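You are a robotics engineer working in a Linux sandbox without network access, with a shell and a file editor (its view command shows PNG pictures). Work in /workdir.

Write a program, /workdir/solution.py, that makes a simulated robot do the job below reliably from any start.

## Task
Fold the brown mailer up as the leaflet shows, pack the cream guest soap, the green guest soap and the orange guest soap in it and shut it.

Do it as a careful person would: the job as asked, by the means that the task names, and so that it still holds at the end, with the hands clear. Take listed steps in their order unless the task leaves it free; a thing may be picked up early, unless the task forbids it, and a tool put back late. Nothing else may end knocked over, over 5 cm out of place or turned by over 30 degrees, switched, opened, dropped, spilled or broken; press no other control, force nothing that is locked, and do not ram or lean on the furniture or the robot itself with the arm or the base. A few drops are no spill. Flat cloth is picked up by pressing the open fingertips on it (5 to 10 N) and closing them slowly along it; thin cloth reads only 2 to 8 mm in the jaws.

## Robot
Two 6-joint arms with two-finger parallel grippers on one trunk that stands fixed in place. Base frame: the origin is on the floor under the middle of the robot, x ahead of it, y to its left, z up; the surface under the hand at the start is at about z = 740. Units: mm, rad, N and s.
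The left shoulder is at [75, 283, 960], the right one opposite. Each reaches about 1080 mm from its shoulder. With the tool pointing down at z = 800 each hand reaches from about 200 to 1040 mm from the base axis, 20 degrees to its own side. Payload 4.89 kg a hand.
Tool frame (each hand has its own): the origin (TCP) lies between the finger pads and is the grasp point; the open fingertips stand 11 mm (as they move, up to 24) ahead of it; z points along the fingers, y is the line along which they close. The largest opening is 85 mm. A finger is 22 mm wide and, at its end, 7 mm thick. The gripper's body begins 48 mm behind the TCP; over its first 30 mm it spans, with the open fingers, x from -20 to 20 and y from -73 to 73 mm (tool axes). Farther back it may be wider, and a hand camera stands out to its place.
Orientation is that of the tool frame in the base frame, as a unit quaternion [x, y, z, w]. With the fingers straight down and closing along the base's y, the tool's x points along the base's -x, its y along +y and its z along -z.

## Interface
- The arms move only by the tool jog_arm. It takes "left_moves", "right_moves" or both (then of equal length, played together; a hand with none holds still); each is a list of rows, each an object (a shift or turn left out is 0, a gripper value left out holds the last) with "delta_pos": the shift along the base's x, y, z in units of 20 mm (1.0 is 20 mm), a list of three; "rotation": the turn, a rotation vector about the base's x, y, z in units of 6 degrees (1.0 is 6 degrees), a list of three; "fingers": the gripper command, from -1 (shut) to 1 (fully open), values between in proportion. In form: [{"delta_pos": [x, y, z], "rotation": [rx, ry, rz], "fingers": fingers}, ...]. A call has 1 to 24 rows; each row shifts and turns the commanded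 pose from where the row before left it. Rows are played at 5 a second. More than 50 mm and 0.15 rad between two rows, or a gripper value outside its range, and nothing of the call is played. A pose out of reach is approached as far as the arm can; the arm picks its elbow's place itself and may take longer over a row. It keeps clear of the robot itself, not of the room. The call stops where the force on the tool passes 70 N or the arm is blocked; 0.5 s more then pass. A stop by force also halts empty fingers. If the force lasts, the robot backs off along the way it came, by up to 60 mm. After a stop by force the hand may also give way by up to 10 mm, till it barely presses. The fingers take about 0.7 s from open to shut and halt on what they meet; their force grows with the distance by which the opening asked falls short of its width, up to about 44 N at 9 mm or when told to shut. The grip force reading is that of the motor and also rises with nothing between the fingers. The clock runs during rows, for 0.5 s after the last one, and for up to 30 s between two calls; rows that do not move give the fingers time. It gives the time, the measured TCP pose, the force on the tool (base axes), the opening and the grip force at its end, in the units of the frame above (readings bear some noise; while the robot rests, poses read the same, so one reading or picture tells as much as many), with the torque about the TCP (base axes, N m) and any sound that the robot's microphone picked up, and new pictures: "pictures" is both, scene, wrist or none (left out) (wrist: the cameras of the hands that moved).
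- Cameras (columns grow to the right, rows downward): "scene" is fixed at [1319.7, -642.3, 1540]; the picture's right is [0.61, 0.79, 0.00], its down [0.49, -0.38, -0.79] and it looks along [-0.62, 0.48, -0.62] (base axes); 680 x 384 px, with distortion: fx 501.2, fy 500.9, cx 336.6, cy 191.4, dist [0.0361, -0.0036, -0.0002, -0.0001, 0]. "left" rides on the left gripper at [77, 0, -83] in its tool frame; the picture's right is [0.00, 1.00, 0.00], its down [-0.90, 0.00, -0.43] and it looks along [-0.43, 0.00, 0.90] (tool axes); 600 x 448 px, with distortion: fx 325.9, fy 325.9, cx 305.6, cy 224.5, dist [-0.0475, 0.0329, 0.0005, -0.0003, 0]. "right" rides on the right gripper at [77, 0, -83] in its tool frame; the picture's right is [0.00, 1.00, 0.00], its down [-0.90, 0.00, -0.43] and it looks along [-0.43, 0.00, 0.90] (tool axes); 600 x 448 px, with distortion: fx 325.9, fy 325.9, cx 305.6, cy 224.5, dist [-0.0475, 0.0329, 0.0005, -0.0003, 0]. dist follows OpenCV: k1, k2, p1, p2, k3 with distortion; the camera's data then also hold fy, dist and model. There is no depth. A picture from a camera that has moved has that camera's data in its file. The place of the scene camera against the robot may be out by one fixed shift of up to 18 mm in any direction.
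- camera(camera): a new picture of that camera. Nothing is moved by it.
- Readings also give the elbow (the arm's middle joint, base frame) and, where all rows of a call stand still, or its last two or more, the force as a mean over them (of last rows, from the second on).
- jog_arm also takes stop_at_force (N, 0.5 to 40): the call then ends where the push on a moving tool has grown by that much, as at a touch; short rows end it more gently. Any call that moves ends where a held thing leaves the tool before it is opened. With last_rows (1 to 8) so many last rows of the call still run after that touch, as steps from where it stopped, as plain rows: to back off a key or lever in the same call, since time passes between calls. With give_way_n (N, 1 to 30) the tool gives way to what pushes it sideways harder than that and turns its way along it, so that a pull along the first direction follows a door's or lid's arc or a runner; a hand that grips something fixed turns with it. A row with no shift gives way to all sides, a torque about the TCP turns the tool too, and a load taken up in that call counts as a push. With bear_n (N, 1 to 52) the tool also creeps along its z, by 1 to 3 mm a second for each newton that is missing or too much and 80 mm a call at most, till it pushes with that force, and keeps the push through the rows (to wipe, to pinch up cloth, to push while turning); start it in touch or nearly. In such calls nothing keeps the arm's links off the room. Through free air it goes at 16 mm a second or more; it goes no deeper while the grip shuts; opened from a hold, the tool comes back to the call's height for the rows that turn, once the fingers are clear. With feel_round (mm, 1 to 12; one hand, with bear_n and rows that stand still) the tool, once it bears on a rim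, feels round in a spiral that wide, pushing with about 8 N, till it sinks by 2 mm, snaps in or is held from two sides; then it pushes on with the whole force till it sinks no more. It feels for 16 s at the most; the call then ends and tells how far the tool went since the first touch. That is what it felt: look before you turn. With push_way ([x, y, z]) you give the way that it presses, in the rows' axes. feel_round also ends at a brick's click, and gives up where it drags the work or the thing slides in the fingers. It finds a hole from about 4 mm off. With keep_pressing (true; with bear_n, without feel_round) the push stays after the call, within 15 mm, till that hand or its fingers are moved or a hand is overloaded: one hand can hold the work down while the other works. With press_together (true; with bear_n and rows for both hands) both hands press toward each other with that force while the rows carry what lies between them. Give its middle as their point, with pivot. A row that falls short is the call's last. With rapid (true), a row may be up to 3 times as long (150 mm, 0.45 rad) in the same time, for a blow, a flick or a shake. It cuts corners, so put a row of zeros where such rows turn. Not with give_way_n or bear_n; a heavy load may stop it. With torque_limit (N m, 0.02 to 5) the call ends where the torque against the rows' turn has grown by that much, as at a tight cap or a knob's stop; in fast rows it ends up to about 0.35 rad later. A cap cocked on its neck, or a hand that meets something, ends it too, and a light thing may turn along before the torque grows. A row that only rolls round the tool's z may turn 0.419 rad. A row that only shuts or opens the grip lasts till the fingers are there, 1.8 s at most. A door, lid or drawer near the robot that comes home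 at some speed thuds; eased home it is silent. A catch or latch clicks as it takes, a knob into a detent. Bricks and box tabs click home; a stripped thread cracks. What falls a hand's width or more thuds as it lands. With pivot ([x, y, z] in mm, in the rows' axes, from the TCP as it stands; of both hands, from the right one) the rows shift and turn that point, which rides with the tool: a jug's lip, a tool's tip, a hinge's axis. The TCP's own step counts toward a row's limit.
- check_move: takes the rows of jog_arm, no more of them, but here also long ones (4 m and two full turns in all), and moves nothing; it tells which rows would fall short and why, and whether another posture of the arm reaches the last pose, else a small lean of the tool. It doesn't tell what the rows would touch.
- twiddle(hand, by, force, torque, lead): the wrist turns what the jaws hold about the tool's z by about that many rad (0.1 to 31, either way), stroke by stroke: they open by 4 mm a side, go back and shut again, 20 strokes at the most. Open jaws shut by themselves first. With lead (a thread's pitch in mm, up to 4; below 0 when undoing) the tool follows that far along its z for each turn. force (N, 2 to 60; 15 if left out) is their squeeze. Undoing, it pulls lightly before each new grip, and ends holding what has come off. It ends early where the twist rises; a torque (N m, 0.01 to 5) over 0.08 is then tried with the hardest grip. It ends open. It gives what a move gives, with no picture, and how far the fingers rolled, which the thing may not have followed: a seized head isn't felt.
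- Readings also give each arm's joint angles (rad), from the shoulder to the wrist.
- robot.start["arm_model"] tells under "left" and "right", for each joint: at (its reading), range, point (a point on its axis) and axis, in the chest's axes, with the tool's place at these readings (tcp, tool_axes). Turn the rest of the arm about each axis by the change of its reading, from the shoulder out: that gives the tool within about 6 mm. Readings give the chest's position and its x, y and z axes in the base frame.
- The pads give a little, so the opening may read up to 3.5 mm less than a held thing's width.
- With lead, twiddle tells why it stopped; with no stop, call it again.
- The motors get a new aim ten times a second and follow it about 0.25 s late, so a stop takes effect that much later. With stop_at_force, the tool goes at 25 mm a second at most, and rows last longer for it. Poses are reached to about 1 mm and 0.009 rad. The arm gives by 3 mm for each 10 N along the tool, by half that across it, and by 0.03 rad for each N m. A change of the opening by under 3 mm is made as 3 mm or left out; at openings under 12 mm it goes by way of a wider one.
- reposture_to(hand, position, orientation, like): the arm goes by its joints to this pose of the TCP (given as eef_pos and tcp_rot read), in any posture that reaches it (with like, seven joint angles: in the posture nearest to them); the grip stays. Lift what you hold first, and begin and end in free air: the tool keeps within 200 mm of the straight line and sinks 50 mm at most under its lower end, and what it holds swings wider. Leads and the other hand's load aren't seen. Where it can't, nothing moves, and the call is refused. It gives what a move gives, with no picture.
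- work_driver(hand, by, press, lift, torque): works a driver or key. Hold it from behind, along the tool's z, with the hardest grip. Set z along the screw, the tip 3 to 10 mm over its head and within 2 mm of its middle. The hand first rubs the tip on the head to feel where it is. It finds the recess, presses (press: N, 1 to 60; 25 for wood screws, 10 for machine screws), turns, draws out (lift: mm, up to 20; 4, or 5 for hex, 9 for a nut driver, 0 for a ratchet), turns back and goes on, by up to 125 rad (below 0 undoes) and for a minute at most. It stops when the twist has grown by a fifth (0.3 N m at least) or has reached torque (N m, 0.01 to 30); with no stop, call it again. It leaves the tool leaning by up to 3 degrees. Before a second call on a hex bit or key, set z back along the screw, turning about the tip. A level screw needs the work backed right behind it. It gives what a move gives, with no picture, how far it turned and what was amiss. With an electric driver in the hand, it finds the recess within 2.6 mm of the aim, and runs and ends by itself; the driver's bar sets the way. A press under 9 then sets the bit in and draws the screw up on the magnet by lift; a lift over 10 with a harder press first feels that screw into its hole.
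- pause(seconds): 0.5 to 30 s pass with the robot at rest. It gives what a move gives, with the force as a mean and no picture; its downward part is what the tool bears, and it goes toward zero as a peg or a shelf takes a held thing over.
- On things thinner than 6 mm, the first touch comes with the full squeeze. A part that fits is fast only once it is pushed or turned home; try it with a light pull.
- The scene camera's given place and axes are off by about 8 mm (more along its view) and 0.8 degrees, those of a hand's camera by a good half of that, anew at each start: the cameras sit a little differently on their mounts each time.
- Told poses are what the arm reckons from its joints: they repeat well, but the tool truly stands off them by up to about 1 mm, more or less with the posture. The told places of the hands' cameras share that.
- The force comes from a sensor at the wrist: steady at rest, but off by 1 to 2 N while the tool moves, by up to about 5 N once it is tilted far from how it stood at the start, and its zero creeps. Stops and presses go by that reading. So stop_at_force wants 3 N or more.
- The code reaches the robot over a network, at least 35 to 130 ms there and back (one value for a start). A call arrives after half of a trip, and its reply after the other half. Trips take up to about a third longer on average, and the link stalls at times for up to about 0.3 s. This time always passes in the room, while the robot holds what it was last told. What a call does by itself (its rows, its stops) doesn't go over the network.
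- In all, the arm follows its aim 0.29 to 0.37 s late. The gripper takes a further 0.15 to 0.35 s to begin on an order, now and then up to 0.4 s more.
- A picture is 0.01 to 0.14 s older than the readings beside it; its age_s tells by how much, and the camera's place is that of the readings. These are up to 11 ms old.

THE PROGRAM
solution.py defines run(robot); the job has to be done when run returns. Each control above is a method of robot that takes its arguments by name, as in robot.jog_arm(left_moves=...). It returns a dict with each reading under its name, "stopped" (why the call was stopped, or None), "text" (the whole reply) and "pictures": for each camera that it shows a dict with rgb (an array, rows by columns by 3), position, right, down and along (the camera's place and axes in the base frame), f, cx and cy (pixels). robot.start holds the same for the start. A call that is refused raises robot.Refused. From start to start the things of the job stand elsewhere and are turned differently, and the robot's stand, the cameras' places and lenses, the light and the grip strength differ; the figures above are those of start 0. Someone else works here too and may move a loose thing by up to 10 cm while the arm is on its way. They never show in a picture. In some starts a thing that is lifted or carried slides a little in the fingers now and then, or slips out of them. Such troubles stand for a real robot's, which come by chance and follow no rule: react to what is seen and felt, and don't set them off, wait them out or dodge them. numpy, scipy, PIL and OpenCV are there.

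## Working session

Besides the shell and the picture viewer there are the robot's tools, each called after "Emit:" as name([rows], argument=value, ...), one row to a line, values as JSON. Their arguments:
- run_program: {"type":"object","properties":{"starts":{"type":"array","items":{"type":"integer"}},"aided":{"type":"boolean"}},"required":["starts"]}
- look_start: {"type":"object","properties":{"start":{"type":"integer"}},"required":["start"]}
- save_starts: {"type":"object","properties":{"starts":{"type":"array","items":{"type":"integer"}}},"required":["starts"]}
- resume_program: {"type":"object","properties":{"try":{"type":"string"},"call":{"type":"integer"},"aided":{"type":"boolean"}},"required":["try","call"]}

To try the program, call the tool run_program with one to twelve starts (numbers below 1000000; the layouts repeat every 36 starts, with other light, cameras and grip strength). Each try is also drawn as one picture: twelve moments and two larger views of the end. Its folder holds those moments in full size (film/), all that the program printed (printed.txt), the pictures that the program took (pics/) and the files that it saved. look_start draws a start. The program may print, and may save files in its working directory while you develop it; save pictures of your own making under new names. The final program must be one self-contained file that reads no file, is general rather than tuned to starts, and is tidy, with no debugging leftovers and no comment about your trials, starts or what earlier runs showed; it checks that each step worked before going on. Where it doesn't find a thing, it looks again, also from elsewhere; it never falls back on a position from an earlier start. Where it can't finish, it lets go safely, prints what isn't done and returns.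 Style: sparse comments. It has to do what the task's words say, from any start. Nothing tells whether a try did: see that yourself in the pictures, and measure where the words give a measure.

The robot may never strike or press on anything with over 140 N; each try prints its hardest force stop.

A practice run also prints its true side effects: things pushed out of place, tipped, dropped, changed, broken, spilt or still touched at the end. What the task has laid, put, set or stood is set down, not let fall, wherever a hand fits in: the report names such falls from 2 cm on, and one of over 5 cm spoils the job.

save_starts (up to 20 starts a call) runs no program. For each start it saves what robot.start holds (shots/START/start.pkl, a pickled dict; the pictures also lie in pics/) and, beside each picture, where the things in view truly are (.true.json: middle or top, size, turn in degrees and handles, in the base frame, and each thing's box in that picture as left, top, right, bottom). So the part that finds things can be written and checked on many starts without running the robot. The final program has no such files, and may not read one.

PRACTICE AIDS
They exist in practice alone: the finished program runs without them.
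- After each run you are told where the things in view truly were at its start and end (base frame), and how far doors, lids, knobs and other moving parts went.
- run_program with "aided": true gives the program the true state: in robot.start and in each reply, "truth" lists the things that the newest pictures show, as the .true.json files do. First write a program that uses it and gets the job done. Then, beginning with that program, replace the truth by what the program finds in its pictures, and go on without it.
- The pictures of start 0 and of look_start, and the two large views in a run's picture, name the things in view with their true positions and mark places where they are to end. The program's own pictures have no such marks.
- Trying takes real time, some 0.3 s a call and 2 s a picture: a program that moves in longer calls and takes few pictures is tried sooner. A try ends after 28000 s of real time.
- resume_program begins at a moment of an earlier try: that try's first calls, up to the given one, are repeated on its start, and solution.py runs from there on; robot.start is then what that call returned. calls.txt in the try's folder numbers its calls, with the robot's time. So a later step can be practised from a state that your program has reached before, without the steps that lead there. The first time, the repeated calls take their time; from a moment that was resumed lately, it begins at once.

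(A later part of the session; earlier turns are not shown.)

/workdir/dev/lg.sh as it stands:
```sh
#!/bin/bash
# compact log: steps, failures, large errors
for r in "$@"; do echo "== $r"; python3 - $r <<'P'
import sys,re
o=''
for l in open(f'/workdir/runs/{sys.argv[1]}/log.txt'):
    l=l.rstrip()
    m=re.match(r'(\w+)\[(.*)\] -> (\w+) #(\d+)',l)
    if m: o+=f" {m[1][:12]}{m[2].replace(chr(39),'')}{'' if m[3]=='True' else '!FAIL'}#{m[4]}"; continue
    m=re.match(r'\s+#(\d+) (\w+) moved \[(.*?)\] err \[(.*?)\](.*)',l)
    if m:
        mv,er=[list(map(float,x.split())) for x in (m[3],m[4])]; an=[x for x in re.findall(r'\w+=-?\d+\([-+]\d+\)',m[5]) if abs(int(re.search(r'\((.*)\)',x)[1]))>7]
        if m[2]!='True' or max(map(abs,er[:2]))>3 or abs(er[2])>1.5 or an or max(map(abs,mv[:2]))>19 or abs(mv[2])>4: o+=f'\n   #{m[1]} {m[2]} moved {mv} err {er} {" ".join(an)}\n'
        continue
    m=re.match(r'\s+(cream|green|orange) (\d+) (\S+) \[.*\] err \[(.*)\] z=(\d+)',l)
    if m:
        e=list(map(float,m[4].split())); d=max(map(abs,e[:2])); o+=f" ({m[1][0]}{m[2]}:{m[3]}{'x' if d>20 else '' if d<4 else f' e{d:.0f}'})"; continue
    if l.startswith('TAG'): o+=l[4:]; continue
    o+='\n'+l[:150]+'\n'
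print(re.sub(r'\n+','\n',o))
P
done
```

Emit:
run_program(starts=[138,137,121,108,109,113,130,143,122,128], aided=true)

```text
start 138: the program ran to its end; ended at 964 s after 386 calls; force stops 0; side effects: none; picture: runs/070_start138/film.png
truly, at the start (base frame, mm): brown mailer middle [890.0, -210.0, 741.0], turned 90.0 degrees; cream guest soap middle [836.0, 92.0, 755.0], turned -25.0 degrees; brown mailer inside top [886.0, -210.0, 743.0], turned 90.0 degrees; green guest soap middle [869.0, 158.0, 755.0], turned -30.0 degrees; orange guest soap middle [903.0, 224.0, 755.0], turned -26.0 degrees; brown mailer tuck flap middle [648.0, -210.0, 741.0], turned to -0.0 degrees (shut 90.0, open 0.0); brown mailer left lid wing middle [724.0, -316.0, 741.0], turned to 0.0 degrees (shut 90.0, open 0.0); brown mailer lid middle [725.0, -210.0, 741.0], turned to -0.0 degrees (shut 90.0, open 0.0); brown mailer right lid wing middle [724.0, -104.0, 741.0], turned to 0.0 degrees (shut 90.0, open 0.0); guest soap tray middle [869.0, 158.0, 746.0], turned -27.0 degrees; brown mailer left back ear middle [808.0, -330.0, 741.0], turned to 0.0 degrees (shut 90.0, open 0.0); brown mailer back wall middle [807.0, -210.0, 741.0], turned to -0.0 degrees (shut 90.0, open 0.0); brown mailer right back ear middle [808.0, -91.0, 741.0], turned to 0.0 degrees (shut 90.0, open 0.0); mailer leaflet middle [612.0, -649.0, 873.0], turned 87.0 degrees; brown mailer left outer wall middle [890.0, -335.0, 741.0], turned to -0.0 degrees (shut 90.0, open 0.0)
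truly, at the end (base frame, mm): brown mailer middle [578.0, 5.0, 741.0], turned 91.0 degrees; cream guest soap middle [575.0, -49.0, 754.0], turned -177.0 degrees; brown mailer inside top [574.0, 5.0, 743.0], turned 91.0 degrees; green guest soap middle [571.0, 55.0, 754.0], turned -179.0 degrees; orange guest soap middle [571.0, 2.0, 754.0], turned -178.0 degrees; brown mailer left wall top middle [580.0, -91.0, 794.0], turned to 90.8 degrees (shut 90.0, open 0.0); brown mailer left outer wall middle [580.0, -94.0, 768.0], turned to 89.5 degrees (shut 90.0, open 0.0); brown mailer left lid wing middle [580.0, -83.0, 773.0], turned to 88.8 degrees (shut 90.0, open 0.0); brown mailer left inner wall middle [580.0, -87.0, 768.0], turned to 88.4 degrees (shut 90.0, open 0.0); brown mailer lid middle [577.0, 5.0, 792.0], turned to 91.4 degrees (shut 90.0, open 0.0)
truly, parts that move: brown mailer tuck flap turns from 90 (shut) to 0 (open) degrees: -0 at the start, -0 to 115.3 on the way, 88 at the end; brown mailer left lid wing turns from 90 (shut) to 0 (open) degrees: 0 at the start, -1.3 to 150.4 on the way, 88.8 at the end; brown mailer lid turns from 90 (shut) to 0 (open) degrees: -0 at the start, -2 to 91.4 on the way, 91.4 at the end; brown mailer right lid wing turns from 90 (shut) to 0 (open) degrees: 0 at the start, -16.1 to 150.7 on the way, 88.8 at the end; brown mailer left back ear turns from 90 (shut) to 0 (open) degrees: 0 at the start, -27.3 to 154 on the way, 89.5 at the end; brown mailer back wall turns from 90 (shut) to 0 (open) degrees: -0 at the start, -0.1 to 147.5 on the way, 91 at the end; brown mailer right back ear turns from 90 (shut) to 0 (open) degrees: 0 at the start, -27.3 to 154.2 on the way, 89.5 at the end; brown mailer left outer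 wall turns from 90 (shut) to 0 (open) degrees: -0 at the start, -0.1 to 90.7 on the way, 89.5 at the end
DONE

start 137: the program ran to its end; ended at 993 s after 396 calls; force stops 0; side effects: none; picture: runs/070_start137/film.png
truly, at the start (base frame, mm): brown mailer middle [790.0, -60.0, 741.0], turned 90.0 degrees; cream guest soap middle [661.0, 299.0, 755.0], turned -111.0 degrees; brown mailer inside top [786.0, -60.0, 743.0], turned 90.0 degrees; green guest soap middle [730.0, 270.0, 755.0], turned -116.0 degrees; orange guest soap middle [798.0, 242.0, 755.0], turned -112.0 degrees; brown mailer left lid wing middle [624.0, -166.0, 741.0], turned to 0.0 degrees (shut 90.0, open 0.0); brown mailer left back ear middle [708.0, -180.0, 741.0], turned to 0.0 degrees (shut 90.0, open 0.0); brown mailer lid middle [626.0, -60.0, 741.0], turned to -0.0 degrees (shut 90.0, open 0.0); brown mailer back wall middle [707.0, -60.0, 741.0], turned to -0.0 degrees (shut 90.0, open 0.0); brown mailer left outer wall middle [790.0, -185.0, 741.0], turned to -0.0 degrees (shut 90.0, open 0.0); brown mailer left wall top middle [790.0, -215.0, 741.0], turned to 0.0 degrees (shut 90.0, open 0.0); brown mailer left inner wall middle [790.0, -244.0, 741.0], turned to 0.0 degrees (shut 90.0, open 0.0); brown mailer tuck flap middle [548.0, -60.0, 741.0], turned to -0.0 degrees (shut 90.0, open 0.0); guest soap tray middle [730.0, 270.0, 746.0], turned -113.0 degrees; brown mailer right lid wing middle [624.0, 46.0, 741.0], turned to 0.0 degrees (shut 90.0, open 0.0); brown mailer left front ear middle [872.0, -180.0, 741.0], turned to -0.0 degrees (shut 90.0, open 0.0)
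truly, at the end (base frame, mm): brown mailer middle [415.0, -15.0, 741.0], turned 89.0 degrees; cream guest soap middle [411.0, -67.0, 754.0], turned -179.0 degrees; brown mailer inside top [411.0, -15.0, 743.0], turned 89.0 degrees; green guest soap middle [412.0, 37.0, 754.0], turned 179.0 degrees; orange guest soap middle [413.0, -14.0, 754.0], turned -179.0 degrees; mailer leaflet middle [540.0, -490.0, 873.0], turned 90.0 degrees; brown mailer left wall top middle [414.0, -110.0, 794.0], turned to 92.9 degrees (shut 90.0, open 0.0); brown mailer left outer wall middle [414.0, -114.0, 768.0], turned to 89.5 degrees (shut 90.0, open 0.0); brown mailer left lid wing middle [414.0, -103.0, 773.0], turned to 88.8 degrees (shut 90.0, open 0.0); brown mailer left inner wall middle [414.0, -107.0, 768.0], turned to 86.4 degrees (shut 90.0, open 0.0); brown mailer lid middle [414.0, -15.0, 792.0], turned to 91.2 degrees (shut 90.0, open 0.0)
truly, parts that move: brown mailer left lid wing turns from 90 (shut) to 0 (open) degrees: 0 at the start, -1.3 to 149.1 on the way, 88.8 at the end; brown mailer left back ear turns from 90 (shut) to 0 (open) degrees: 0 at the start, -12 to 155.4 on the way, 89.5 at the end; brown mailer lid turns from 90 (shut) to 0 (open) degrees: -0 at the start, -1.5 to 91.2 on the way, 91.2 at the end; brown mailer back wall turns from 90 (shut) to 0 (open) degrees: -0 at the start, -0.1 to 148.1 on the way, 91.2 at the end; brown mailer left outer wall turns from 90 (shut) to 0 (open) degrees: -0 at the start, -0.1 to 91.5 on the way, 89.5 at the end; brown mailer left wall top turns from 90 (shut) to 0 (open) degrees: 0 at the start, -2.2 to 93.9 on the way, 92.9 at the end; brown mailer left inner wall turns from 90 (shut) to 0 (open) degrees: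 0 at the start, 0 to 110.5 on the way, 86.4 at the end; brown mailer tuck flap turns from 90 (shut) to 0 (open) degrees: -0 at the start, -0 to 113.5 on the way, 88.3 at the end
DONE

start 121: the program ran to its end; ended at 976 s after 397 calls; force stops 0; side effects: none; picture: runs/070_start121/film.png
truly, at the start (base frame, mm): brown mailer middle [740.0, -110.0, 741.0], turned 90.0 degrees; cream guest soap middle [709.0, 342.0, 755.0], turned -132.0 degrees; brown mailer inside top [736.0, -110.0, 743.0], turned 90.0 degrees; green guest soap middle [762.0, 291.0, 755.0], turned -137.0 degrees; orange guest soap middle [815.0, 239.0, 755.0], turned -133.0 degrees; brown mailer left back ear middle [658.0, -230.0, 741.0], turned to 0.0 degrees (shut 90.0, open 0.0); brown mailer left wall top middle [740.0, -265.0, 741.0], turned to 0.0 degrees (shut 90.0, open 0.0); brown mailer left outer wall middle [740.0, -235.0, 741.0], turned to -0.0 degrees (shut 90.0, open 0.0); brown mailer left inner wall middle [740.0, -294.0, 741.0], turned to 0.0 degrees (shut 90.0, open 0.0); guest soap tray middle [762.0, 291.0, 746.0], turned -134.0 degrees; brown mailer left lid wing middle [574.0, -216.0, 741.0], turned to 0.0 degrees (shut 90.0, open 0.0); brown mailer back wall middle [657.0, -110.0, 741.0], turned to -0.0 degrees (shut 90.0, open 0.0); brown mailer left front ear middle [822.0, -230.0, 741.0], turned to -0.0 degrees (shut 90.0, open 0.0); brown mailer lid middle [576.0, -110.0, 741.0], turned to -0.0 degrees (shut 90.0, open 0.0); brown mailer front wall middle [823.0, -110.0, 741.0], turned to 0.0 degrees (shut 90.0, open 0.0); brown mailer tuck flap middle [498.0, -110.0, 741.0], turned to -0.0 degrees (shut 90.0, open 0.0)
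truly, at the end (base frame, mm): brown mailer middle [427.0, 6.0, 741.0], turned 91.0 degrees; cream guest soap middle [422.0, -49.0, 754.0], turned -180.0 degrees; brown mailer inside top [423.0, 6.0, 743.0], turned 91.0 degrees; green guest soap middle [421.0, 61.0, 754.0], turned -177.0 degrees; orange guest soap middle [422.0, 6.0, 754.0], turned -178.0 degrees; mailer leaflet middle [441.0, -547.0, 873.0], turned 94.0 degrees; brown mailer left wall top middle [428.0, -90.0, 794.0], turned to 93.4 degrees (shut 90.0, open 0.0); brown mailer left outer wall middle [428.0, -93.0, 768.0], turned to 89.5 degrees (shut 90.0, open 0.0); brown mailer left lid wing middle [428.0, -82.0, 773.0], turned to 88.8 degrees (shut 90.0, open 0.0); brown mailer left inner wall middle [428.0, -86.0, 768.0], turned to 85.8 degrees (shut 90.0, open 0.0); brown mailer lid middle [426.0, 6.0, 792.0], turned to 91.5 degrees (shut 90.0, open 0.0)
truly, parts that move: brown mailer left back ear turns from 90 (shut) to 0 (open) degrees: 0 at the start, -10.8 to 154.6 on the way, 89.5 at the end; brown mailer left wall top turns from 90 (shut) to 0 (open) degrees: 0 at the start, -2.4 to 94 on the way, 93.4 at the end; brown mailer left outer wall turns from 90 (shut) to 0 (open) degrees: -0 at the start, -0.1 to 91.1 on the way, 89.5 at the end; brown mailer left inner wall turns from 90 (shut) to 0 (open) degrees: 0 at the start, 0 to 109.6 on the way, 85.8 at the end; brown mailer left lid wing turns from 90 (shut) to 0 (open) degrees: 0 at the start, -1.3 to 150.8 on the way, 88.8 at the end; brown mailer back wall turns from 90 (shut) to 0 (open) degrees: -0 at the start, -0.1 to 147.1 on the way, 90.9 at the end; brown mailer left front ear turns from 90 (shut) to 0 (open) degrees: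 -0 at the start, -27.9 to 146.4 on the way, 89.5 at the end; brown mailer lid turns from 90 (shut) to 0 (open) degrees: -0 at the start, -2.3 to 91.5 on the way, 91.5 at the end
DONE

start 108: the program ran to its end; ended at 974 s after 404 calls; force stops 1, the hardest at 70 N; side effects: none; picture: runs/070_start108/film.png
truly, at the start (base frame, mm): brown mailer middle [790.0, -60.0, 741.0], turned 90.0 degrees; cream guest soap middle [724.0, 289.0, 755.0], turned 100.0 degrees; brown mailer inside top [786.0, -60.0, 743.0], turned 90.0 degrees; green guest soap middle [651.0, 279.0, 755.0], turned 95.0 degrees; orange guest soap middle [578.0, 268.0, 755.0], turned 99.0 degrees; brown mailer tuck flap middle [548.0, -60.0, 741.0], turned to -0.0 degrees (shut 90.0, open 0.0); brown mailer left lid wing middle [624.0, -166.0, 741.0], turned to 0.0 degrees (shut 90.0, open 0.0); brown mailer lid middle [626.0, -60.0, 741.0], turned to -0.0 degrees (shut 90.0, open 0.0); guest soap tray middle [651.0, 279.0, 746.0], turned 98.0 degrees; brown mailer left back ear middle [708.0, -180.0, 741.0], turned to 0.0 degrees (shut 90.0, open 0.0); brown mailer back wall middle [707.0, -60.0, 741.0], turned to -0.0 degrees (shut 90.0, open 0.0); brown mailer right lid wing middle [624.0, 46.0, 741.0], turned to 0.0 degrees (shut 90.0, open 0.0); brown mailer left outer wall middle [790.0, -185.0, 741.0], turned to -0.0 degrees (shut 90.0, open 0.0); brown mailer right back ear middle [708.0, 59.0, 741.0], turned to 0.0 degrees (shut 90.0, open 0.0); brown mailer left wall top middle [790.0, -215.0, 741.0], turned to 0.0 degrees (shut 90.0, open 0.0); brown mailer left inner wall middle [790.0, -244.0, 741.0], turned to 0.0 degrees (shut 90.0, open 0.0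)
truly, at the end (base frame, mm): brown mailer middle [422.0, 18.0, 741.0], turned 91.0 degrees; cream guest soap middle [422.0, -33.0, 754.0], turned 1.0 degrees; brown mailer inside top [418.0, 18.0, 743.0], turned 91.0 degrees; green guest soap middle [421.0, 71.0, 754.0], turned -1.0 degrees; orange guest soap middle [419.0, 21.0, 754.0], turned -1.0 degrees; mailer leaflet middle [504.0, -493.0, 873.0], turned 92.0 degrees; brown mailer left wall top middle [423.0, -77.0, 794.0], turned to 92.2 degrees (shut 90.0, open 0.0); brown mailer left outer wall middle [423.0, -80.0, 768.0], turned to 89.5 degrees (shut 90.0, open 0.0); brown mailer left lid wing middle [422.0, -69.0, 773.0], turned to 88.8 degrees (shut 90.0, open 0.0); brown mailer left inner wall middle [423.0, -73.0, 768.0], turned to 87.0 degrees (shut 90.0, open 0.0); guest soap tray middle [652.0, 279.0, 746.0], turned 98.0 degrees; brown mailer lid middle [421.0, 18.0, 792.0], turned to 91.3 degrees (shut 90.0, open 0.0)
truly, parts that move: brown mailer tuck flap turns from 90 (shut) to 0 (open) degrees: -0 at the start, -0 to 109.2 on the way, 88.2 at the end; brown mailer left lid wing turns from 90 (shut) to 0 (open) degrees: 0 at the start, -0.7 to 148.4 on the way, 88.8 at the end; brown mailer lid turns from 90 (shut) to 0 (open) degrees: -0 at the start, -1.6 to 91.3 on the way, 91.3 at the end; brown mailer left back ear turns from 90 (shut) to 0 (open) degrees: 0 at the start, -11.3 to 151.6 on the way, 89.5 at the end; brown mailer back wall turns from 90 (shut) to 0 (open) degrees: -0 at the start, -0.2 to 147.4 on the way, 91.1 at the end; brown mailer right lid wing turns from 90 (shut) to 0 (open) degrees: 0 at the start, -11.1 to 149.6 on the way, 88.8 at the end; brown mailer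 left outer wall turns from 90 (shut) to 0 (open) degrees: -0 at the start, -0.1 to 90.5 on the way, 89.5 at the end; brown mailer right back ear turns from 90 (shut) to 0 (open) degrees: 0 at the start, -27.2 to 151.5 on the way, 89.5 at the end
DONE

start 109: the program ran to its end; ended at 1032 s after 429 calls; force stops 0; side effects: none; picture: runs/070_start109/film.png
truly, at the start (base frame, mm): brown mailer middle [740.0, -60.0, 741.0], turned 90.0 degrees; cream guest soap middle [869.0, 247.0, 755.0], turned 45.0 degrees; brown mailer inside top [736.0, -60.0, 743.0], turned 90.0 degrees; green guest soap middle [819.0, 301.0, 755.0], turned 40.0 degrees; orange guest soap middle [769.0, 355.0, 755.0], turned 44.0 degrees; brown mailer left back ear middle [658.0, -180.0, 741.0], turned to 0.0 degrees (shut 90.0, open 0.0); brown mailer left lid wing middle [574.0, -166.0, 741.0], turned to 0.0 degrees (shut 90.0, open 0.0); brown mailer left outer wall middle [740.0, -185.0, 741.0], turned to -0.0 degrees (shut 90.0, open 0.0); brown mailer back wall middle [657.0, -60.0, 741.0], turned to -0.0 degrees (shut 90.0, open 0.0); brown mailer lid middle [576.0, -60.0, 741.0], turned to -0.0 degrees (shut 90.0, open 0.0); guest soap tray middle [819.0, 301.0, 746.0], turned 43.0 degrees; brown mailer left wall top middle [740.0, -215.0, 741.0], turned to 0.0 degrees (shut 90.0, open 0.0); brown mailer left inner wall middle [740.0, -244.0, 741.0], turned to 0.0 degrees (shut 90.0, open 0.0); brown mailer tuck flap middle [498.0, -60.0, 741.0], turned to -0.0 degrees (shut 90.0, open 0.0); brown mailer left front ear middle [822.0, -180.0, 741.0], turned to -0.0 degrees (shut 90.0, open 0.0); brown mailer right lid wing middle [574.0, 46.0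, 741.0], turned to 0.0 degrees (shut 90.0, open 0.0)
truly, at the end (base frame, mm): brown mailer middle [403.0, 44.0, 741.0], turned 89.0 degrees; cream guest soap middle [398.0, -10.0, 754.0], turned -180.0 degrees; brown mailer inside top [399.0, 44.0, 743.0], turned 89.0 degrees; green guest soap middle [399.0, 96.0, 754.0], turned 0.0 degrees; orange guest soap middle [400.0, 44.0, 754.0], turned 4.0 degrees; mailer leaflet middle [427.0, -490.0, 873.0], turned 89.0 degrees; brown mailer left wall top middle [401.0, -52.0, 794.0], turned to 92.7 degrees (shut 90.0, open 0.0); brown mailer left outer wall middle [401.0, -55.0, 768.0], turned to 89.5 degrees (shut 90.0, open 0.0); brown mailer left lid wing middle [401.0, -44.0, 773.0], turned to 88.8 degrees (shut 90.0, open 0.0); brown mailer left inner wall middle [401.0, -48.0, 768.0], turned to 86.5 degrees (shut 90.0, open 0.0); brown mailer lid middle [402.0, 44.0, 792.0], turned to 91.5 degrees (shut 90.0, open 0.0)
truly, parts that move: brown mailer left back ear turns from 90 (shut) to 0 (open) degrees: 0 at the start, -27.8 to 152 on the way, 89.5 at the end; brown mailer left lid wing turns from 90 (shut) to 0 (open) degrees: 0 at the start, -1.4 to 145.8 on the way, 88.8 at the end; brown mailer left outer wall turns from 90 (shut) to 0 (open) degrees: -0 at the start, -0.1 to 90.6 on the way, 89.5 at the end; brown mailer back wall turns from 90 (shut) to 0 (open) degrees: -0 at the start, -0.1 to 147.9 on the way, 90.9 at the end; brown mailer lid turns from 90 (shut) to 0 (open) degrees: -0 at the start, -1.5 to 91.5 on the way, 91.5 at the end; brown mailer left wall top turns from 90 (shut) to 0 (open) degrees: 0 at the start, -2 to 93.9 on the way, 92.7 at the end; brown mailer left inner wall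 turns from 90 (shut) to 0 (open) degrees: 0 at the start, 0 to 109.3 on the way, 86.5 at the end; brown mailer tuck flap turns from 90 (shut) to 0 (open) degrees: -0 at the start, -0 to 111.5 on the way, 88 at the end
DONE

start 113: the program ran to its end; ended at 998 s after 415 calls; force stops 0; side effects: none; picture: runs/070_start113/film.png
truly, at the start (base frame, mm): brown mailer middle [740.0, -60.0, 741.0], turned 90.0 degrees; cream guest soap middle [680.0, 243.0, 755.0], turned -1.0 degrees; brown mailer inside top [736.0, -60.0, 743.0], turned 90.0 degrees; green guest soap middle [685.0, 317.0, 755.0], turned -6.0 degrees; orange guest soap middle [689.0, 391.0, 755.0], turned -2.0 degrees; guest soap tray middle [685.0, 317.0, 746.0], turned -3.0 degrees; brown mailer left lid wing middle [574.0, -166.0, 741.0], turned to 0.0 degrees (shut 90.0, open 0.0); brown mailer tuck flap middle [498.0, -60.0, 741.0], turned to -0.0 degrees (shut 90.0, open 0.0); brown mailer lid middle [576.0, -60.0, 741.0], turned to -0.0 degrees (shut 90.0, open 0.0); brown mailer left back ear middle [658.0, -180.0, 741.0], turned to 0.0 degrees (shut 90.0, open 0.0); brown mailer back wall middle [657.0, -60.0, 741.0], turned to -0.0 degrees (shut 90.0, open 0.0); brown mailer right lid wing middle [574.0, 46.0, 741.0], turned to 0.0 degrees (shut 90.0, open 0.0); brown mailer left outer wall middle [740.0, -185.0, 741.0], turned to -0.0 degrees (shut 90.0, open 0.0); brown mailer left wall top middle [740.0, -215.0, 741.0], turned to 0.0 degrees (shut 90.0, open 0.0); brown mailer right back ear middle [658.0, 60.0, 741.0], turned to 0.0 degrees (shut 90.0, open 0.0); brown mailer left inner wall middle [740.0, -244.0, 741.0], turned to 0.0 degrees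 (shut 90.0, open 0.0)
truly, at the end (base frame, mm): brown mailer middle [433.0, 55.0, 741.0], turned 89.0 degrees; cream guest soap middle [428.0, 0.0, 754.0], turned 179.0 degrees; brown mailer inside top [429.0, 55.0, 743.0], turned 89.0 degrees; green guest soap middle [431.0, 106.0, 754.0], turned 178.0 degrees; orange guest soap middle [431.0, 52.0, 754.0], turned 180.0 degrees; mailer leaflet middle [466.0, -490.0, 873.0], turned 92.0 degrees; brown mailer left wall top middle [432.0, -41.0, 794.0], turned to 92.6 degrees (shut 90.0, open 0.0); brown mailer left outer wall middle [432.0, -44.0, 768.0], turned to 89.5 degrees (shut 90.0, open 0.0); brown mailer left lid wing middle [432.0, -33.0, 773.0], turned to 88.8 degrees (shut 90.0, open 0.0); brown mailer left inner wall middle [432.0, -37.0, 768.0], turned to 86.6 degrees (shut 90.0, open 0.0); guest soap tray middle [685.0, 317.0, 746.0], turned -3.0 degrees; brown mailer lid middle [432.0, 55.0, 792.0], turned to 91.3 degrees (shut 90.0, open 0.0)
truly, parts that move: brown mailer left lid wing turns from 90 (shut) to 0 (open) degrees: 0 at the start, -1.4 to 149.3 on the way, 88.8 at the end; brown mailer tuck flap turns from 90 (shut) to 0 (open) degrees: -0 at the start, -0 to 119.7 on the way, 88.2 at the end; brown mailer lid turns from 90 (shut) to 0 (open) degrees: -0 at the start, -1.5 to 91.3 on the way, 91.3 at the end; brown mailer left back ear turns from 90 (shut) to 0 (open) degrees: 0 at the start, -27.3 to 154.4 on the way, 89.5 at the end; brown mailer back wall turns from 90 (shut) to 0 (open) degrees: -0 at the start, -0.1 to 147.5 on the way, 91.1 at the end; brown mailer right lid wing turns from 90 (shut) to 0 (open) degrees: 0 at the start, -10.8 to 148.5 on the way, 88.8 at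 the end; brown mailer left outer wall turns from 90 (shut) to 0 (open) degrees: -0 at the start, -0.1 to 92.7 on the way, 89.5 at the end; brown mailer left wall top turns from 90 (shut) to 0 (open) degrees: 0 at the start, -2.2 to 93.9 on the way, 92.6 at the end
DONE

start 130: the program ran to its end; ended at 1037 s after 406 calls; force stops 0; side effects: none; picture: runs/070_start130/film.png
truly, at the start (base frame, mm): brown mailer middle [740.0, -60.0, 741.0], turned 90.0 degrees; cream guest soap middle [708.0, 251.0, 755.0], turned -21.0 degrees; brown mailer inside top [736.0, -60.0, 743.0], turned 90.0 degrees; green guest soap middle [737.0, 319.0, 755.0], turned -26.0 degrees; orange guest soap middle [766.0, 387.0, 755.0], turned -22.0 degrees; brown mailer left lid wing middle [574.0, -166.0, 741.0], turned to 0.0 degrees (shut 90.0, open 0.0); brown mailer lid middle [576.0, -60.0, 741.0], turned to -0.0 degrees (shut 90.0, open 0.0); brown mailer tuck flap middle [498.0, -60.0, 741.0], turned to -0.0 degrees (shut 90.0, open 0.0); brown mailer left back ear middle [658.0, -180.0, 741.0], turned to 0.0 degrees (shut 90.0, open 0.0); brown mailer back wall middle [657.0, -60.0, 741.0], turned to -0.0 degrees (shut 90.0, open 0.0); guest soap tray middle [737.0, 319.0, 746.0], turned -23.0 degrees; brown mailer right lid wing middle [574.0, 46.0, 741.0], turned to 0.0 degrees (shut 90.0, open 0.0); brown mailer left outer wall middle [740.0, -185.0, 741.0], turned to -0.0 degrees (shut 90.0, open 0.0); brown mailer left wall top middle [740.0, -215.0, 741.0], turned to 0.0 degrees (shut 90.0, open 0.0); brown mailer left inner wall middle [740.0, -244.0, 741.0], turned to 0.0 degrees (shut 90.0, open 0.0); brown mailer right back ear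 middle [658.0, 60.0, 741.0], turned to 0.0 degrees (shut 90.0, open 0.0)
truly, at the end (base frame, mm): brown mailer middle [433.0, 43.0, 741.0], turned 89.0 degrees; cream guest soap middle [432.0, -14.0, 754.0], turned 178.0 degrees; brown mailer inside top [429.0, 43.0, 743.0], turned 89.0 degrees; green guest soap middle [431.0, 99.0, 754.0], turned -179.0 degrees; orange guest soap middle [432.0, 43.0, 754.0], turned -180.0 degrees; mailer leaflet middle [469.0, -492.0, 873.0], turned 90.0 degrees; brown mailer left wall top middle [431.0, -52.0, 794.0], turned to 92.0 degrees (shut 90.0, open 0.0); brown mailer left outer wall middle [431.0, -55.0, 768.0], turned to 89.5 degrees (shut 90.0, open 0.0); brown mailer left lid wing middle [432.0, -44.0, 773.0], turned to 88.8 degrees (shut 90.0, open 0.0); brown mailer left inner wall middle [432.0, -48.0, 768.0], turned to 87.3 degrees (shut 90.0, open 0.0); guest soap tray middle [737.0, 319.0, 746.0], turned -23.0 degrees; brown mailer lid middle [432.0, 43.0, 792.0], turned to 91.1 degrees (shut 90.0, open 0.0)
truly, parts that move: brown mailer left lid wing turns from 90 (shut) to 0 (open) degrees: 0 at the start, -1.5 to 145.1 on the way, 88.8 at the end; brown mailer lid turns from 90 (shut) to 0 (open) degrees: -0 at the start, -1.5 to 91.1 on the way, 91.1 at the end; brown mailer tuck flap turns from 90 (shut) to 0 (open) degrees: -0 at the start, -0 to 111.1 on the way, 88.4 at the end; brown mailer left back ear turns from 90 (shut) to 0 (open) degrees: 0 at the start, -28.3 to 151.8 on the way, 89.5 at the end; brown mailer back wall turns from 90 (shut) to 0 (open) degrees: -0 at the start, -0.1 to 148.3 on the way, 91.3 at the end; brown mailer right lid wing turns from 90 (shut) to 0 (open) degrees: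 0 at the start, -14.3 to 145.4 on the way, 88.8 at the end; brown mailer left outer wall turns from 90 (shut) to 0 (open) degrees: -0 at the start, -0.1 to 90.5 on the way, 89.5 at the end; brown mailer left wall top turns from 90 (shut) to 0 (open) degrees: 0 at the start, -2.4 to 93.6 on the way, 92 at the end
DONE

start 143: the program ran to its end; ended at 1097 s after 453 calls; force stops 1, the hardest at 70 N; side effects: none; picture: runs/070_start143/film.png
truly, at the start (base frame, mm): brown mailer middle [790.0, -60.0, 741.0], turned 90.0 degrees; cream guest soap middle [810.0, 281.0, 755.0], turned -118.0 degrees; brown mailer inside top [786.0, -60.0, 743.0], turned 90.0 degrees; green guest soap middle [874.0, 244.0, 755.0], turned -123.0 degrees; orange guest soap middle [938.0, 207.0, 755.0], turned -119.0 degrees; brown mailer left lid wing middle [624.0, -166.0, 741.0], turned to 0.0 degrees (shut 90.0, open 0.0); brown mailer tuck flap middle [548.0, -60.0, 741.0], turned to -0.0 degrees (shut 90.0, open 0.0); brown mailer lid middle [626.0, -60.0, 741.0], turned to -0.0 degrees (shut 90.0, open 0.0); brown mailer left back ear middle [708.0, -180.0, 741.0], turned to 0.0 degrees (shut 90.0, open 0.0); brown mailer back wall middle [707.0, -60.0, 741.0], turned to -0.0 degrees (shut 90.0, open 0.0); brown mailer left outer wall middle [790.0, -185.0, 741.0], turned to -0.0 degrees (shut 90.0, open 0.0); brown mailer left wall top middle [790.0, -215.0, 741.0], turned to 0.0 degrees (shut 90.0, open 0.0); brown mailer right lid wing middle [624.0, 46.0, 741.0], turned to 0.0 degrees (shut 90.0, open 0.0); brown mailer left inner wall middle [790.0, -244.0, 741.0], turned to 0.0 degrees (shut 90.0, open 0.0); mailer leaflet middle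 [472.0, -471.0, 873.0], turned 90.0 degrees; brown mailer right back ear middle [708.0, 59.0, 741.0], turned to 0.0 degrees (shut 90.0, open 0.0)
truly, at the end (base frame, mm): brown mailer middle [448.0, 66.0, 741.0], turned 89.0 degrees; cream guest soap middle [447.0, 9.0, 754.0], turned 178.0 degrees; brown mailer inside top [444.0, 66.0, 743.0], turned 89.0 degrees; green guest soap middle [445.0, 124.0, 754.0], turned -179.0 degrees; orange guest soap middle [446.0, 65.0, 754.0], turned 179.0 degrees; mailer leaflet middle [480.0, -468.0, 873.0], turned 88.0 degrees; brown mailer left wall top middle [447.0, -29.0, 794.0], turned to 92.4 degrees (shut 90.0, open 0.0); brown mailer left outer wall middle [447.0, -33.0, 768.0], turned to 89.5 degrees (shut 90.0, open 0.0); brown mailer left lid wing middle [447.0, -21.0, 773.0], turned to 88.8 degrees (shut 90.0, open 0.0); brown mailer left inner wall middle [447.0, -25.0, 768.0], turned to 86.9 degrees (shut 90.0, open 0.0); brown mailer lid middle [448.0, 66.0, 792.0], turned to 91.4 degrees (shut 90.0, open 0.0); brown mailer right wall top middle [450.0, 161.0, 795.0], turned to 81.7 degrees (shut 90.0, open 0.0)
truly, parts that move: brown mailer left lid wing turns from 90 (shut) to 0 (open) degrees: 0 at the start, -1.5 to 146.3 on the way, 88.8 at the end; brown mailer tuck flap turns from 90 (shut) to 0 (open) degrees: -0 at the start, -0 to 112.5 on the way, 88 at the end; brown mailer lid turns from 90 (shut) to 0 (open) degrees: -0 at the start, -1.3 to 91.4 on the way, 91.4 at the end; brown mailer left back ear turns from 90 (shut) to 0 (open) degrees: 0 at the start, -29.6 to 154.6 on the way, 89.5 at the end; brown mailer back wall turns from 90 (shut) to 0 (open) degrees: -0 at the start, -0.2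 to 148.6 on the way, 91 at the end; brown mailer left outer wall turns from 90 (shut) to 0 (open) degrees: -0 at the start, -0.1 to 91.5 on the way, 89.5 at the end; brown mailer left wall top turns from 90 (shut) to 0 (open) degrees: 0 at the start, -2.1 to 93.9 on the way, 92.4 at the end; brown mailer right lid wing turns from 90 (shut) to 0 (open) degrees: 0 at the start, -13.4 to 144.3 on the way, 88.8 at the end
DONE

start 122: the program ran to its end; ended at 987 s after 393 calls; force stops 0; side effects: none; picture: runs/070_start122/film.png
truly, at the start (base frame, mm): brown mailer middle [790.0, -210.0, 741.0], turned 90.0 degrees; cream guest soap middle [622.0, 70.0, 755.0], turned -27.0 degrees; brown mailer inside top [786.0, -210.0, 743.0], turned 90.0 degrees; green guest soap middle [658.0, 135.0, 755.0], turned -32.0 degrees; orange guest soap middle [694.0, 200.0, 755.0], turned -28.0 degrees; guest soap tray middle [658.0, 135.0, 746.0], turned -29.0 degrees; brown mailer lid middle [625.0, -210.0, 741.0], turned to -0.0 degrees (shut 90.0, open 0.0); brown mailer left lid wing middle [624.0, -316.0, 741.0], turned to 0.0 degrees (shut 90.0, open 0.0); brown mailer back wall middle [707.0, -210.0, 741.0], turned to -0.0 degrees (shut 90.0, open 0.0); brown mailer tuck flap middle [548.0, -210.0, 741.0], turned to -0.0 degrees (shut 90.0, open 0.0); brown mailer left back ear middle [708.0, -330.0, 741.0], turned to 0.0 degrees (shut 90.0, open 0.0); brown mailer right lid wing middle [624.0, -104.0, 741.0], turned to 0.0 degrees (shut 90.0, open 0.0); brown mailer left outer wall middle [790.0, -335.0, 741.0], turned to -0.0 degrees (shut 90.0, open 0.0); brown mailer right back ear middle [708.0, -91.0, 741.0], turned to 0.0 degrees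 (shut 90.0, open 0.0); brown mailer left wall top middle [790.0, -365.0, 741.0], turned to 0.0 degrees (shut 90.0, open 0.0); brown mailer left inner wall middle [790.0, -394.0, 741.0], turned to 0.0 degrees (shut 90.0, open 0.0)
truly, at the end (base frame, mm): brown mailer middle [421.0, 7.0, 741.0], turned 89.0 degrees; cream guest soap middle [415.0, -47.0, 754.0], turned -179.0 degrees; brown mailer inside top [417.0, 7.0, 743.0], turned 89.0 degrees; green guest soap middle [418.0, 59.0, 754.0], turned 179.0 degrees; orange guest soap middle [417.0, 5.0, 754.0], turned -178.0 degrees; brown mailer left wall top middle [419.0, -89.0, 794.0], turned to 93.5 degrees (shut 90.0, open 0.0); brown mailer left outer wall middle [419.0, -92.0, 768.0], turned to 89.5 degrees (shut 90.0, open 0.0); brown mailer left lid wing middle [419.0, -81.0, 773.0], turned to 88.8 degrees (shut 90.0, open 0.0); brown mailer left inner wall middle [419.0, -85.0, 768.0], turned to 85.7 degrees (shut 90.0, open 0.0); mailer leaflet middle [540.0, -640.0, 873.0], turned 90.0 degrees; brown mailer lid middle [420.0, 7.0, 792.0], turned to 91.2 degrees (shut 90.0, open 0.0)
truly, parts that move: brown mailer lid turns from 90 (shut) to 0 (open) degrees: -0 at the start, -1.4 to 91.3 on the way, 91.2 at the end; brown mailer left lid wing turns from 90 (shut) to 0 (open) degrees: 0 at the start, -1.4 to 147.4 on the way, 88.8 at the end; brown mailer back wall turns from 90 (shut) to 0 (open) degrees: -0 at the start, -0.1 to 148.7 on the way, 91.1 at the end; brown mailer tuck flap turns from 90 (shut) to 0 (open) degrees: -0 at the start, -0 to 109 on the way, 88.2 at the end; brown mailer left back ear turns from 90 (shut) to 0 (open) degrees: 0 at the start, -30.3 to 151.9 on the way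, 89.5 at the end; brown mailer right lid wing turns from 90 (shut) to 0 (open) degrees: 0 at the start, -16.7 to 148.7 on the way, 88.8 at the end; brown mailer left outer wall turns from 90 (shut) to 0 (open) degrees: -0 at the start, -0 to 90.5 on the way, 89.5 at the end; brown mailer right back ear turns from 90 (shut) to 0 (open) degrees: 0 at the start, -30.3 to 150.9 on the way, 89.5 at the end
DONE

start 128: the program ran to its end; ended at 939 s after 379 calls; force stops 0; side effects: none; picture: runs/070_start128/film.png
truly, at the start (base frame, mm): brown mailer middle [890.0, -210.0, 741.0], turned 90.0 degrees; cream guest soap middle [715.0, 141.0, 755.0], turned -62.0 degrees; brown mailer inside top [886.0, -210.0, 743.0], turned 90.0 degrees; green guest soap middle [781.0, 173.0, 755.0], turned -67.0 degrees; orange guest soap middle [848.0, 206.0, 755.0], turned -63.0 degrees; brown mailer tuck flap middle [648.0, -210.0, 741.0], turned to -0.0 degrees (shut 90.0, open 0.0); brown mailer lid middle [725.0, -210.0, 741.0], turned to -0.0 degrees (shut 90.0, open 0.0); brown mailer left lid wing middle [724.0, -316.0, 741.0], turned to 0.0 degrees (shut 90.0, open 0.0); guest soap tray middle [781.0, 173.0, 746.0], turned -64.0 degrees; brown mailer right lid wing middle [724.0, -104.0, 741.0], turned to 0.0 degrees (shut 90.0, open 0.0); brown mailer back wall middle [807.0, -210.0, 741.0], turned to -0.0 degrees (shut 90.0, open 0.0); brown mailer left back ear middle [808.0, -330.0, 741.0], turned to 0.0 degrees (shut 90.0, open 0.0); brown mailer right back ear middle [808.0, -91.0, 741.0], turned to 0.0 degrees (shut 90.0, open 0.0); brown mailer left outer wall middle [890.0, -335.0, 741.0], turned to -0.0 degrees (shut 90.0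, open 0.0); brown mailer left wall top middle [890.0, -365.0, 741.0], turned to 0.0 degrees (shut 90.0, open 0.0); brown mailer left inner wall middle [890.0, -394.0, 741.0], turned to 0.0 degrees (shut 90.0, open 0.0)
truly, at the end (base frame, mm): brown mailer middle [517.0, -6.0, 741.0], turned 90.0 degrees; cream guest soap middle [511.0, -61.0, 754.0], turned -179.0 degrees; brown mailer inside top [513.0, -6.0, 743.0], turned 90.0 degrees; green guest soap middle [512.0, 46.0, 754.0], turned -179.0 degrees; orange guest soap middle [509.0, -8.0, 754.0], turned 180.0 degrees; brown mailer left wall top middle [517.0, -101.0, 795.0], turned to 90.5 degrees (shut 90.0, open 0.0); brown mailer left outer wall middle [517.0, -105.0, 768.0], turned to 89.5 degrees (shut 90.0, open 0.0); brown mailer left lid wing middle [516.0, -94.0, 773.0], turned to 88.8 degrees (shut 90.0, open 0.0); brown mailer left inner wall middle [517.0, -98.0, 768.0], turned to 88.8 degrees (shut 90.0, open 0.0); brown mailer lid middle [516.0, -6.0, 792.0], turned to 91.3 degrees (shut 90.0, open 0.0); mailer leaflet middle [606.0, -651.0, 873.0], turned 90.0 degrees
truly, parts that move: brown mailer tuck flap turns from 90 (shut) to 0 (open) degrees: -0 at the start, -0 to 111.4 on the way, 88.1 at the end; brown mailer lid turns from 90 (shut) to 0 (open) degrees: -0 at the start, -1.9 to 91.4 on the way, 91.3 at the end; brown mailer left lid wing turns from 90 (shut) to 0 (open) degrees: 0 at the start, -1 to 148.5 on the way, 88.8 at the end; brown mailer right lid wing turns from 90 (shut) to 0 (open) degrees: 0 at the start, -12.8 to 150 on the way, 88.8 at the end; brown mailer back wall turns from 90 (shut) to 0 (open) degrees: -0 at the start, -0.1 to 147.1 on the way, 91.1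 at the end; brown mailer left back ear turns from 90 (shut) to 0 (open) degrees: 0 at the start, -26.2 to 155 on the way, 89.5 at the end; brown mailer right back ear turns from 90 (shut) to 0 (open) degrees: 0 at the start, -26.2 to 152 on the way, 89.5 at the end; brown mailer left outer wall turns from 90 (shut) to 0 (open) degrees: -0 at the start, -0.1 to 90.5 on the way, 89.5 at the end
DONE
```

```bash
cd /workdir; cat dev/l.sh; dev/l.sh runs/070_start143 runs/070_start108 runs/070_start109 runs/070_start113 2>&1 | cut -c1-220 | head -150
```

```text
#!/bin/bash
/workdir/dev/lg.sh "$@" | sed -E 's/ (survey|bring_blank|raise_back_w|raise_front_|square_back_|make_room|fold_ears-?1|fold_wing-?1)#[0-9]+//g; s/ \([cgo](70|240|130):[-0-9.]+x?\)//g' | grep -v '^ *$'
Traceback (most recent call last):
  File "<stdin>", line 3, in <module>
FileNotFoundError: [Errno 2] No such file or directory: '/workdir/runs/runs/070_start143/log.txt'
Traceback (most recent call last):
  File "<stdin>", line 3, in <module>
FileNotFoundError: [Errno 2] No such file or directory: '/workdir/runs/runs/070_start108/log.txt'
Traceback (most recent call last):
  File "<stdin>", line 3, in <module>
FileNotFoundError: [Errno 2] No such file or directory: '/workdir/runs/runs/070_start109/log.txt'
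Traceback (most recent call last):
  File "<stdin>", line 3, in <module>
FileNotFoundError: [Errno 2] No such file or directory: '/workdir/runs/runs/070_start113/log.txt'
== runs/070_start143
== runs/070_start108
== runs/070_start109
== runs/070_start113
```

```bash
cd /workdir; dev/l.sh $(ls runs | grep ^070) 2>&1 | cut -c1-420
```

```text
== 070_start108
1798416490_10381_336
   #191 True moved [-0.6, 0.5, -0.3] err [-3.3, 0.4, -1.1] 
 fold_side-1#192
   STOP 239 stopped in row 6 (right hand): the force on the tool passed its limit at 70 N (the readings are from after the stop); the commanded pose i
 fold_side1#274 packcream#294 packgreen#314 pack_betweenorange#336 shut_lid#404
DONE
== 070_start109
1798416473_10353_347
   #193 True moved [-1.3, -0.2, -0.7] err [-3.1, 0.2, -1.2] 
 fold_side-1#194 fold_side1#267
   SHORT 282 left  row 19 (row 19: joint 3 at its end (1 is at the shoulder); short by 7.0 mm and 0.07 rad)
   STOP 310 stopped in row 9 (left hand): the force on the tool changed by as much as was asked; the commanded pose now lies on the row's line, as far
 packcream#318 packgreen#338 pack_betweenorange#360 shut_lid#429
DONE
== 070_start113
1798416489_10365_150
   #192 True moved [0.1, -0.2, -0.8] err [-5.7, 0.7, -1.2] 
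 fold_side-1#193 fold_side1#272 packcream#303 packgreen#324 pack_betweenorange#347 shut_lid#415
DONE
== 070_start121
1798416491_10389_38
   #187 True moved [1.0, -1.2, 0.2] err [-5.3, 1.9, -1.4] 
 fold_side-1#188 fold_side1#267 packcream#287 packgreen#307 pack_betweenorange#329 shut_lid#397
DONE
== 070_start122
1798416489_10373_105
   #194 True moved [-0.6, -0.1, 0.4] err [4.7, 0.8, 0.7] 
 fold_side-1#195 fold_side1#263 packcream#283 packgreen#303 pack_betweenorange#325
   #392 True moved [-1.6, -0.4, 0.1] err [3.1, -0.1, -0.4] 
 shut_lid#393
DONE
== 070_start128
1798416507_10397_974
   #185 True moved [0.3, -0.1, 0.0] err [4.2, 1.1, 1.4] 
 fold_side-1#186 fold_side1#249 packcream#269 packgreen#289 pack_betweenorange#311 shut_lid#379
DONE
== 070_start130
1798416507_10405_90
   #186 True moved [-2.2, -0.1, 0.1] err [7.0, 0.7, 0.1] 
   #187 True moved [-7.0, -0.7, -0.1] err [3.4, 0.9, 0.1] 
 fold_side-1#187
   #196 True moved [-0.1, -2.0, 0.0] err [3.6, 1.1, 0.5] 
   #216 True moved [-3.6, -0.1, -0.5] err [3.1, 0.1, 0.7] 
   #263 True moved [-3.1, 1.3, 0.3] err [4.7, 0.3, 0.5] 
 fold_side1#264 packcream#294
   STOP 307 stopped in row 9 (left hand): the force on the tool changed by as much as was asked; the commanded pose now lies on the row's line, as far
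 packgreen#315 pack_betweenorange#337 shut_lid#406
DONE
== 070_start137
1798416473_10357_516
   #189 True moved [2.3, -1.0, 0.6] err [-6.0, 10.8, -2.1] 
 fold_side-1#190 fold_side1#264
   STOP 277 stopped in row 9 (left hand): the force on the tool changed by as much as was asked; the commanded pose now lies on the row's line, as far
 packcream#285 packgreen#305 pack_betweenorange#327 shut_lid#396
DONE
== 070_start138
1798416473_10347_746
   #191 True moved [1.5, -0.2, -0.0] err [-6.2, 8.6, -1.4] 
 fold_side-1#192 fold_side1#256 packcream#276 packgreen#296 pack_betweenorange#318 shut_lid#386
DONE
== 070_start143
1798416472_10333_13
   STOP 130 stopped in row 20 (right hand): the force on the tool passed its limit at 70 N (the readings are from after the stop); the commanded pose 
  BLOCKED fold_ears #131 stopped in row 20 (right hand): the force on the tool passed its limit at 70 N (the readings are fro
   #209 True moved [0.9, -0.4, -0.3] err [6.6, 0.5, 0.2] 
 fold_side-1#210 fold_side1#287 packcream#333
   SHORT 338 left  row 17 (row 17: joint 3 at its end (1 is at the shoulder); short by 8.0 mm and 0.122 rad)
 packgreen#355
   SHORT 362 left  row 17 (row 17: joint 3 at its end (1 is at the shoulder); short by 6.0 mm and 0.07 rad)
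 pack_betweenorange#379 shut_lid#453
DONE
```

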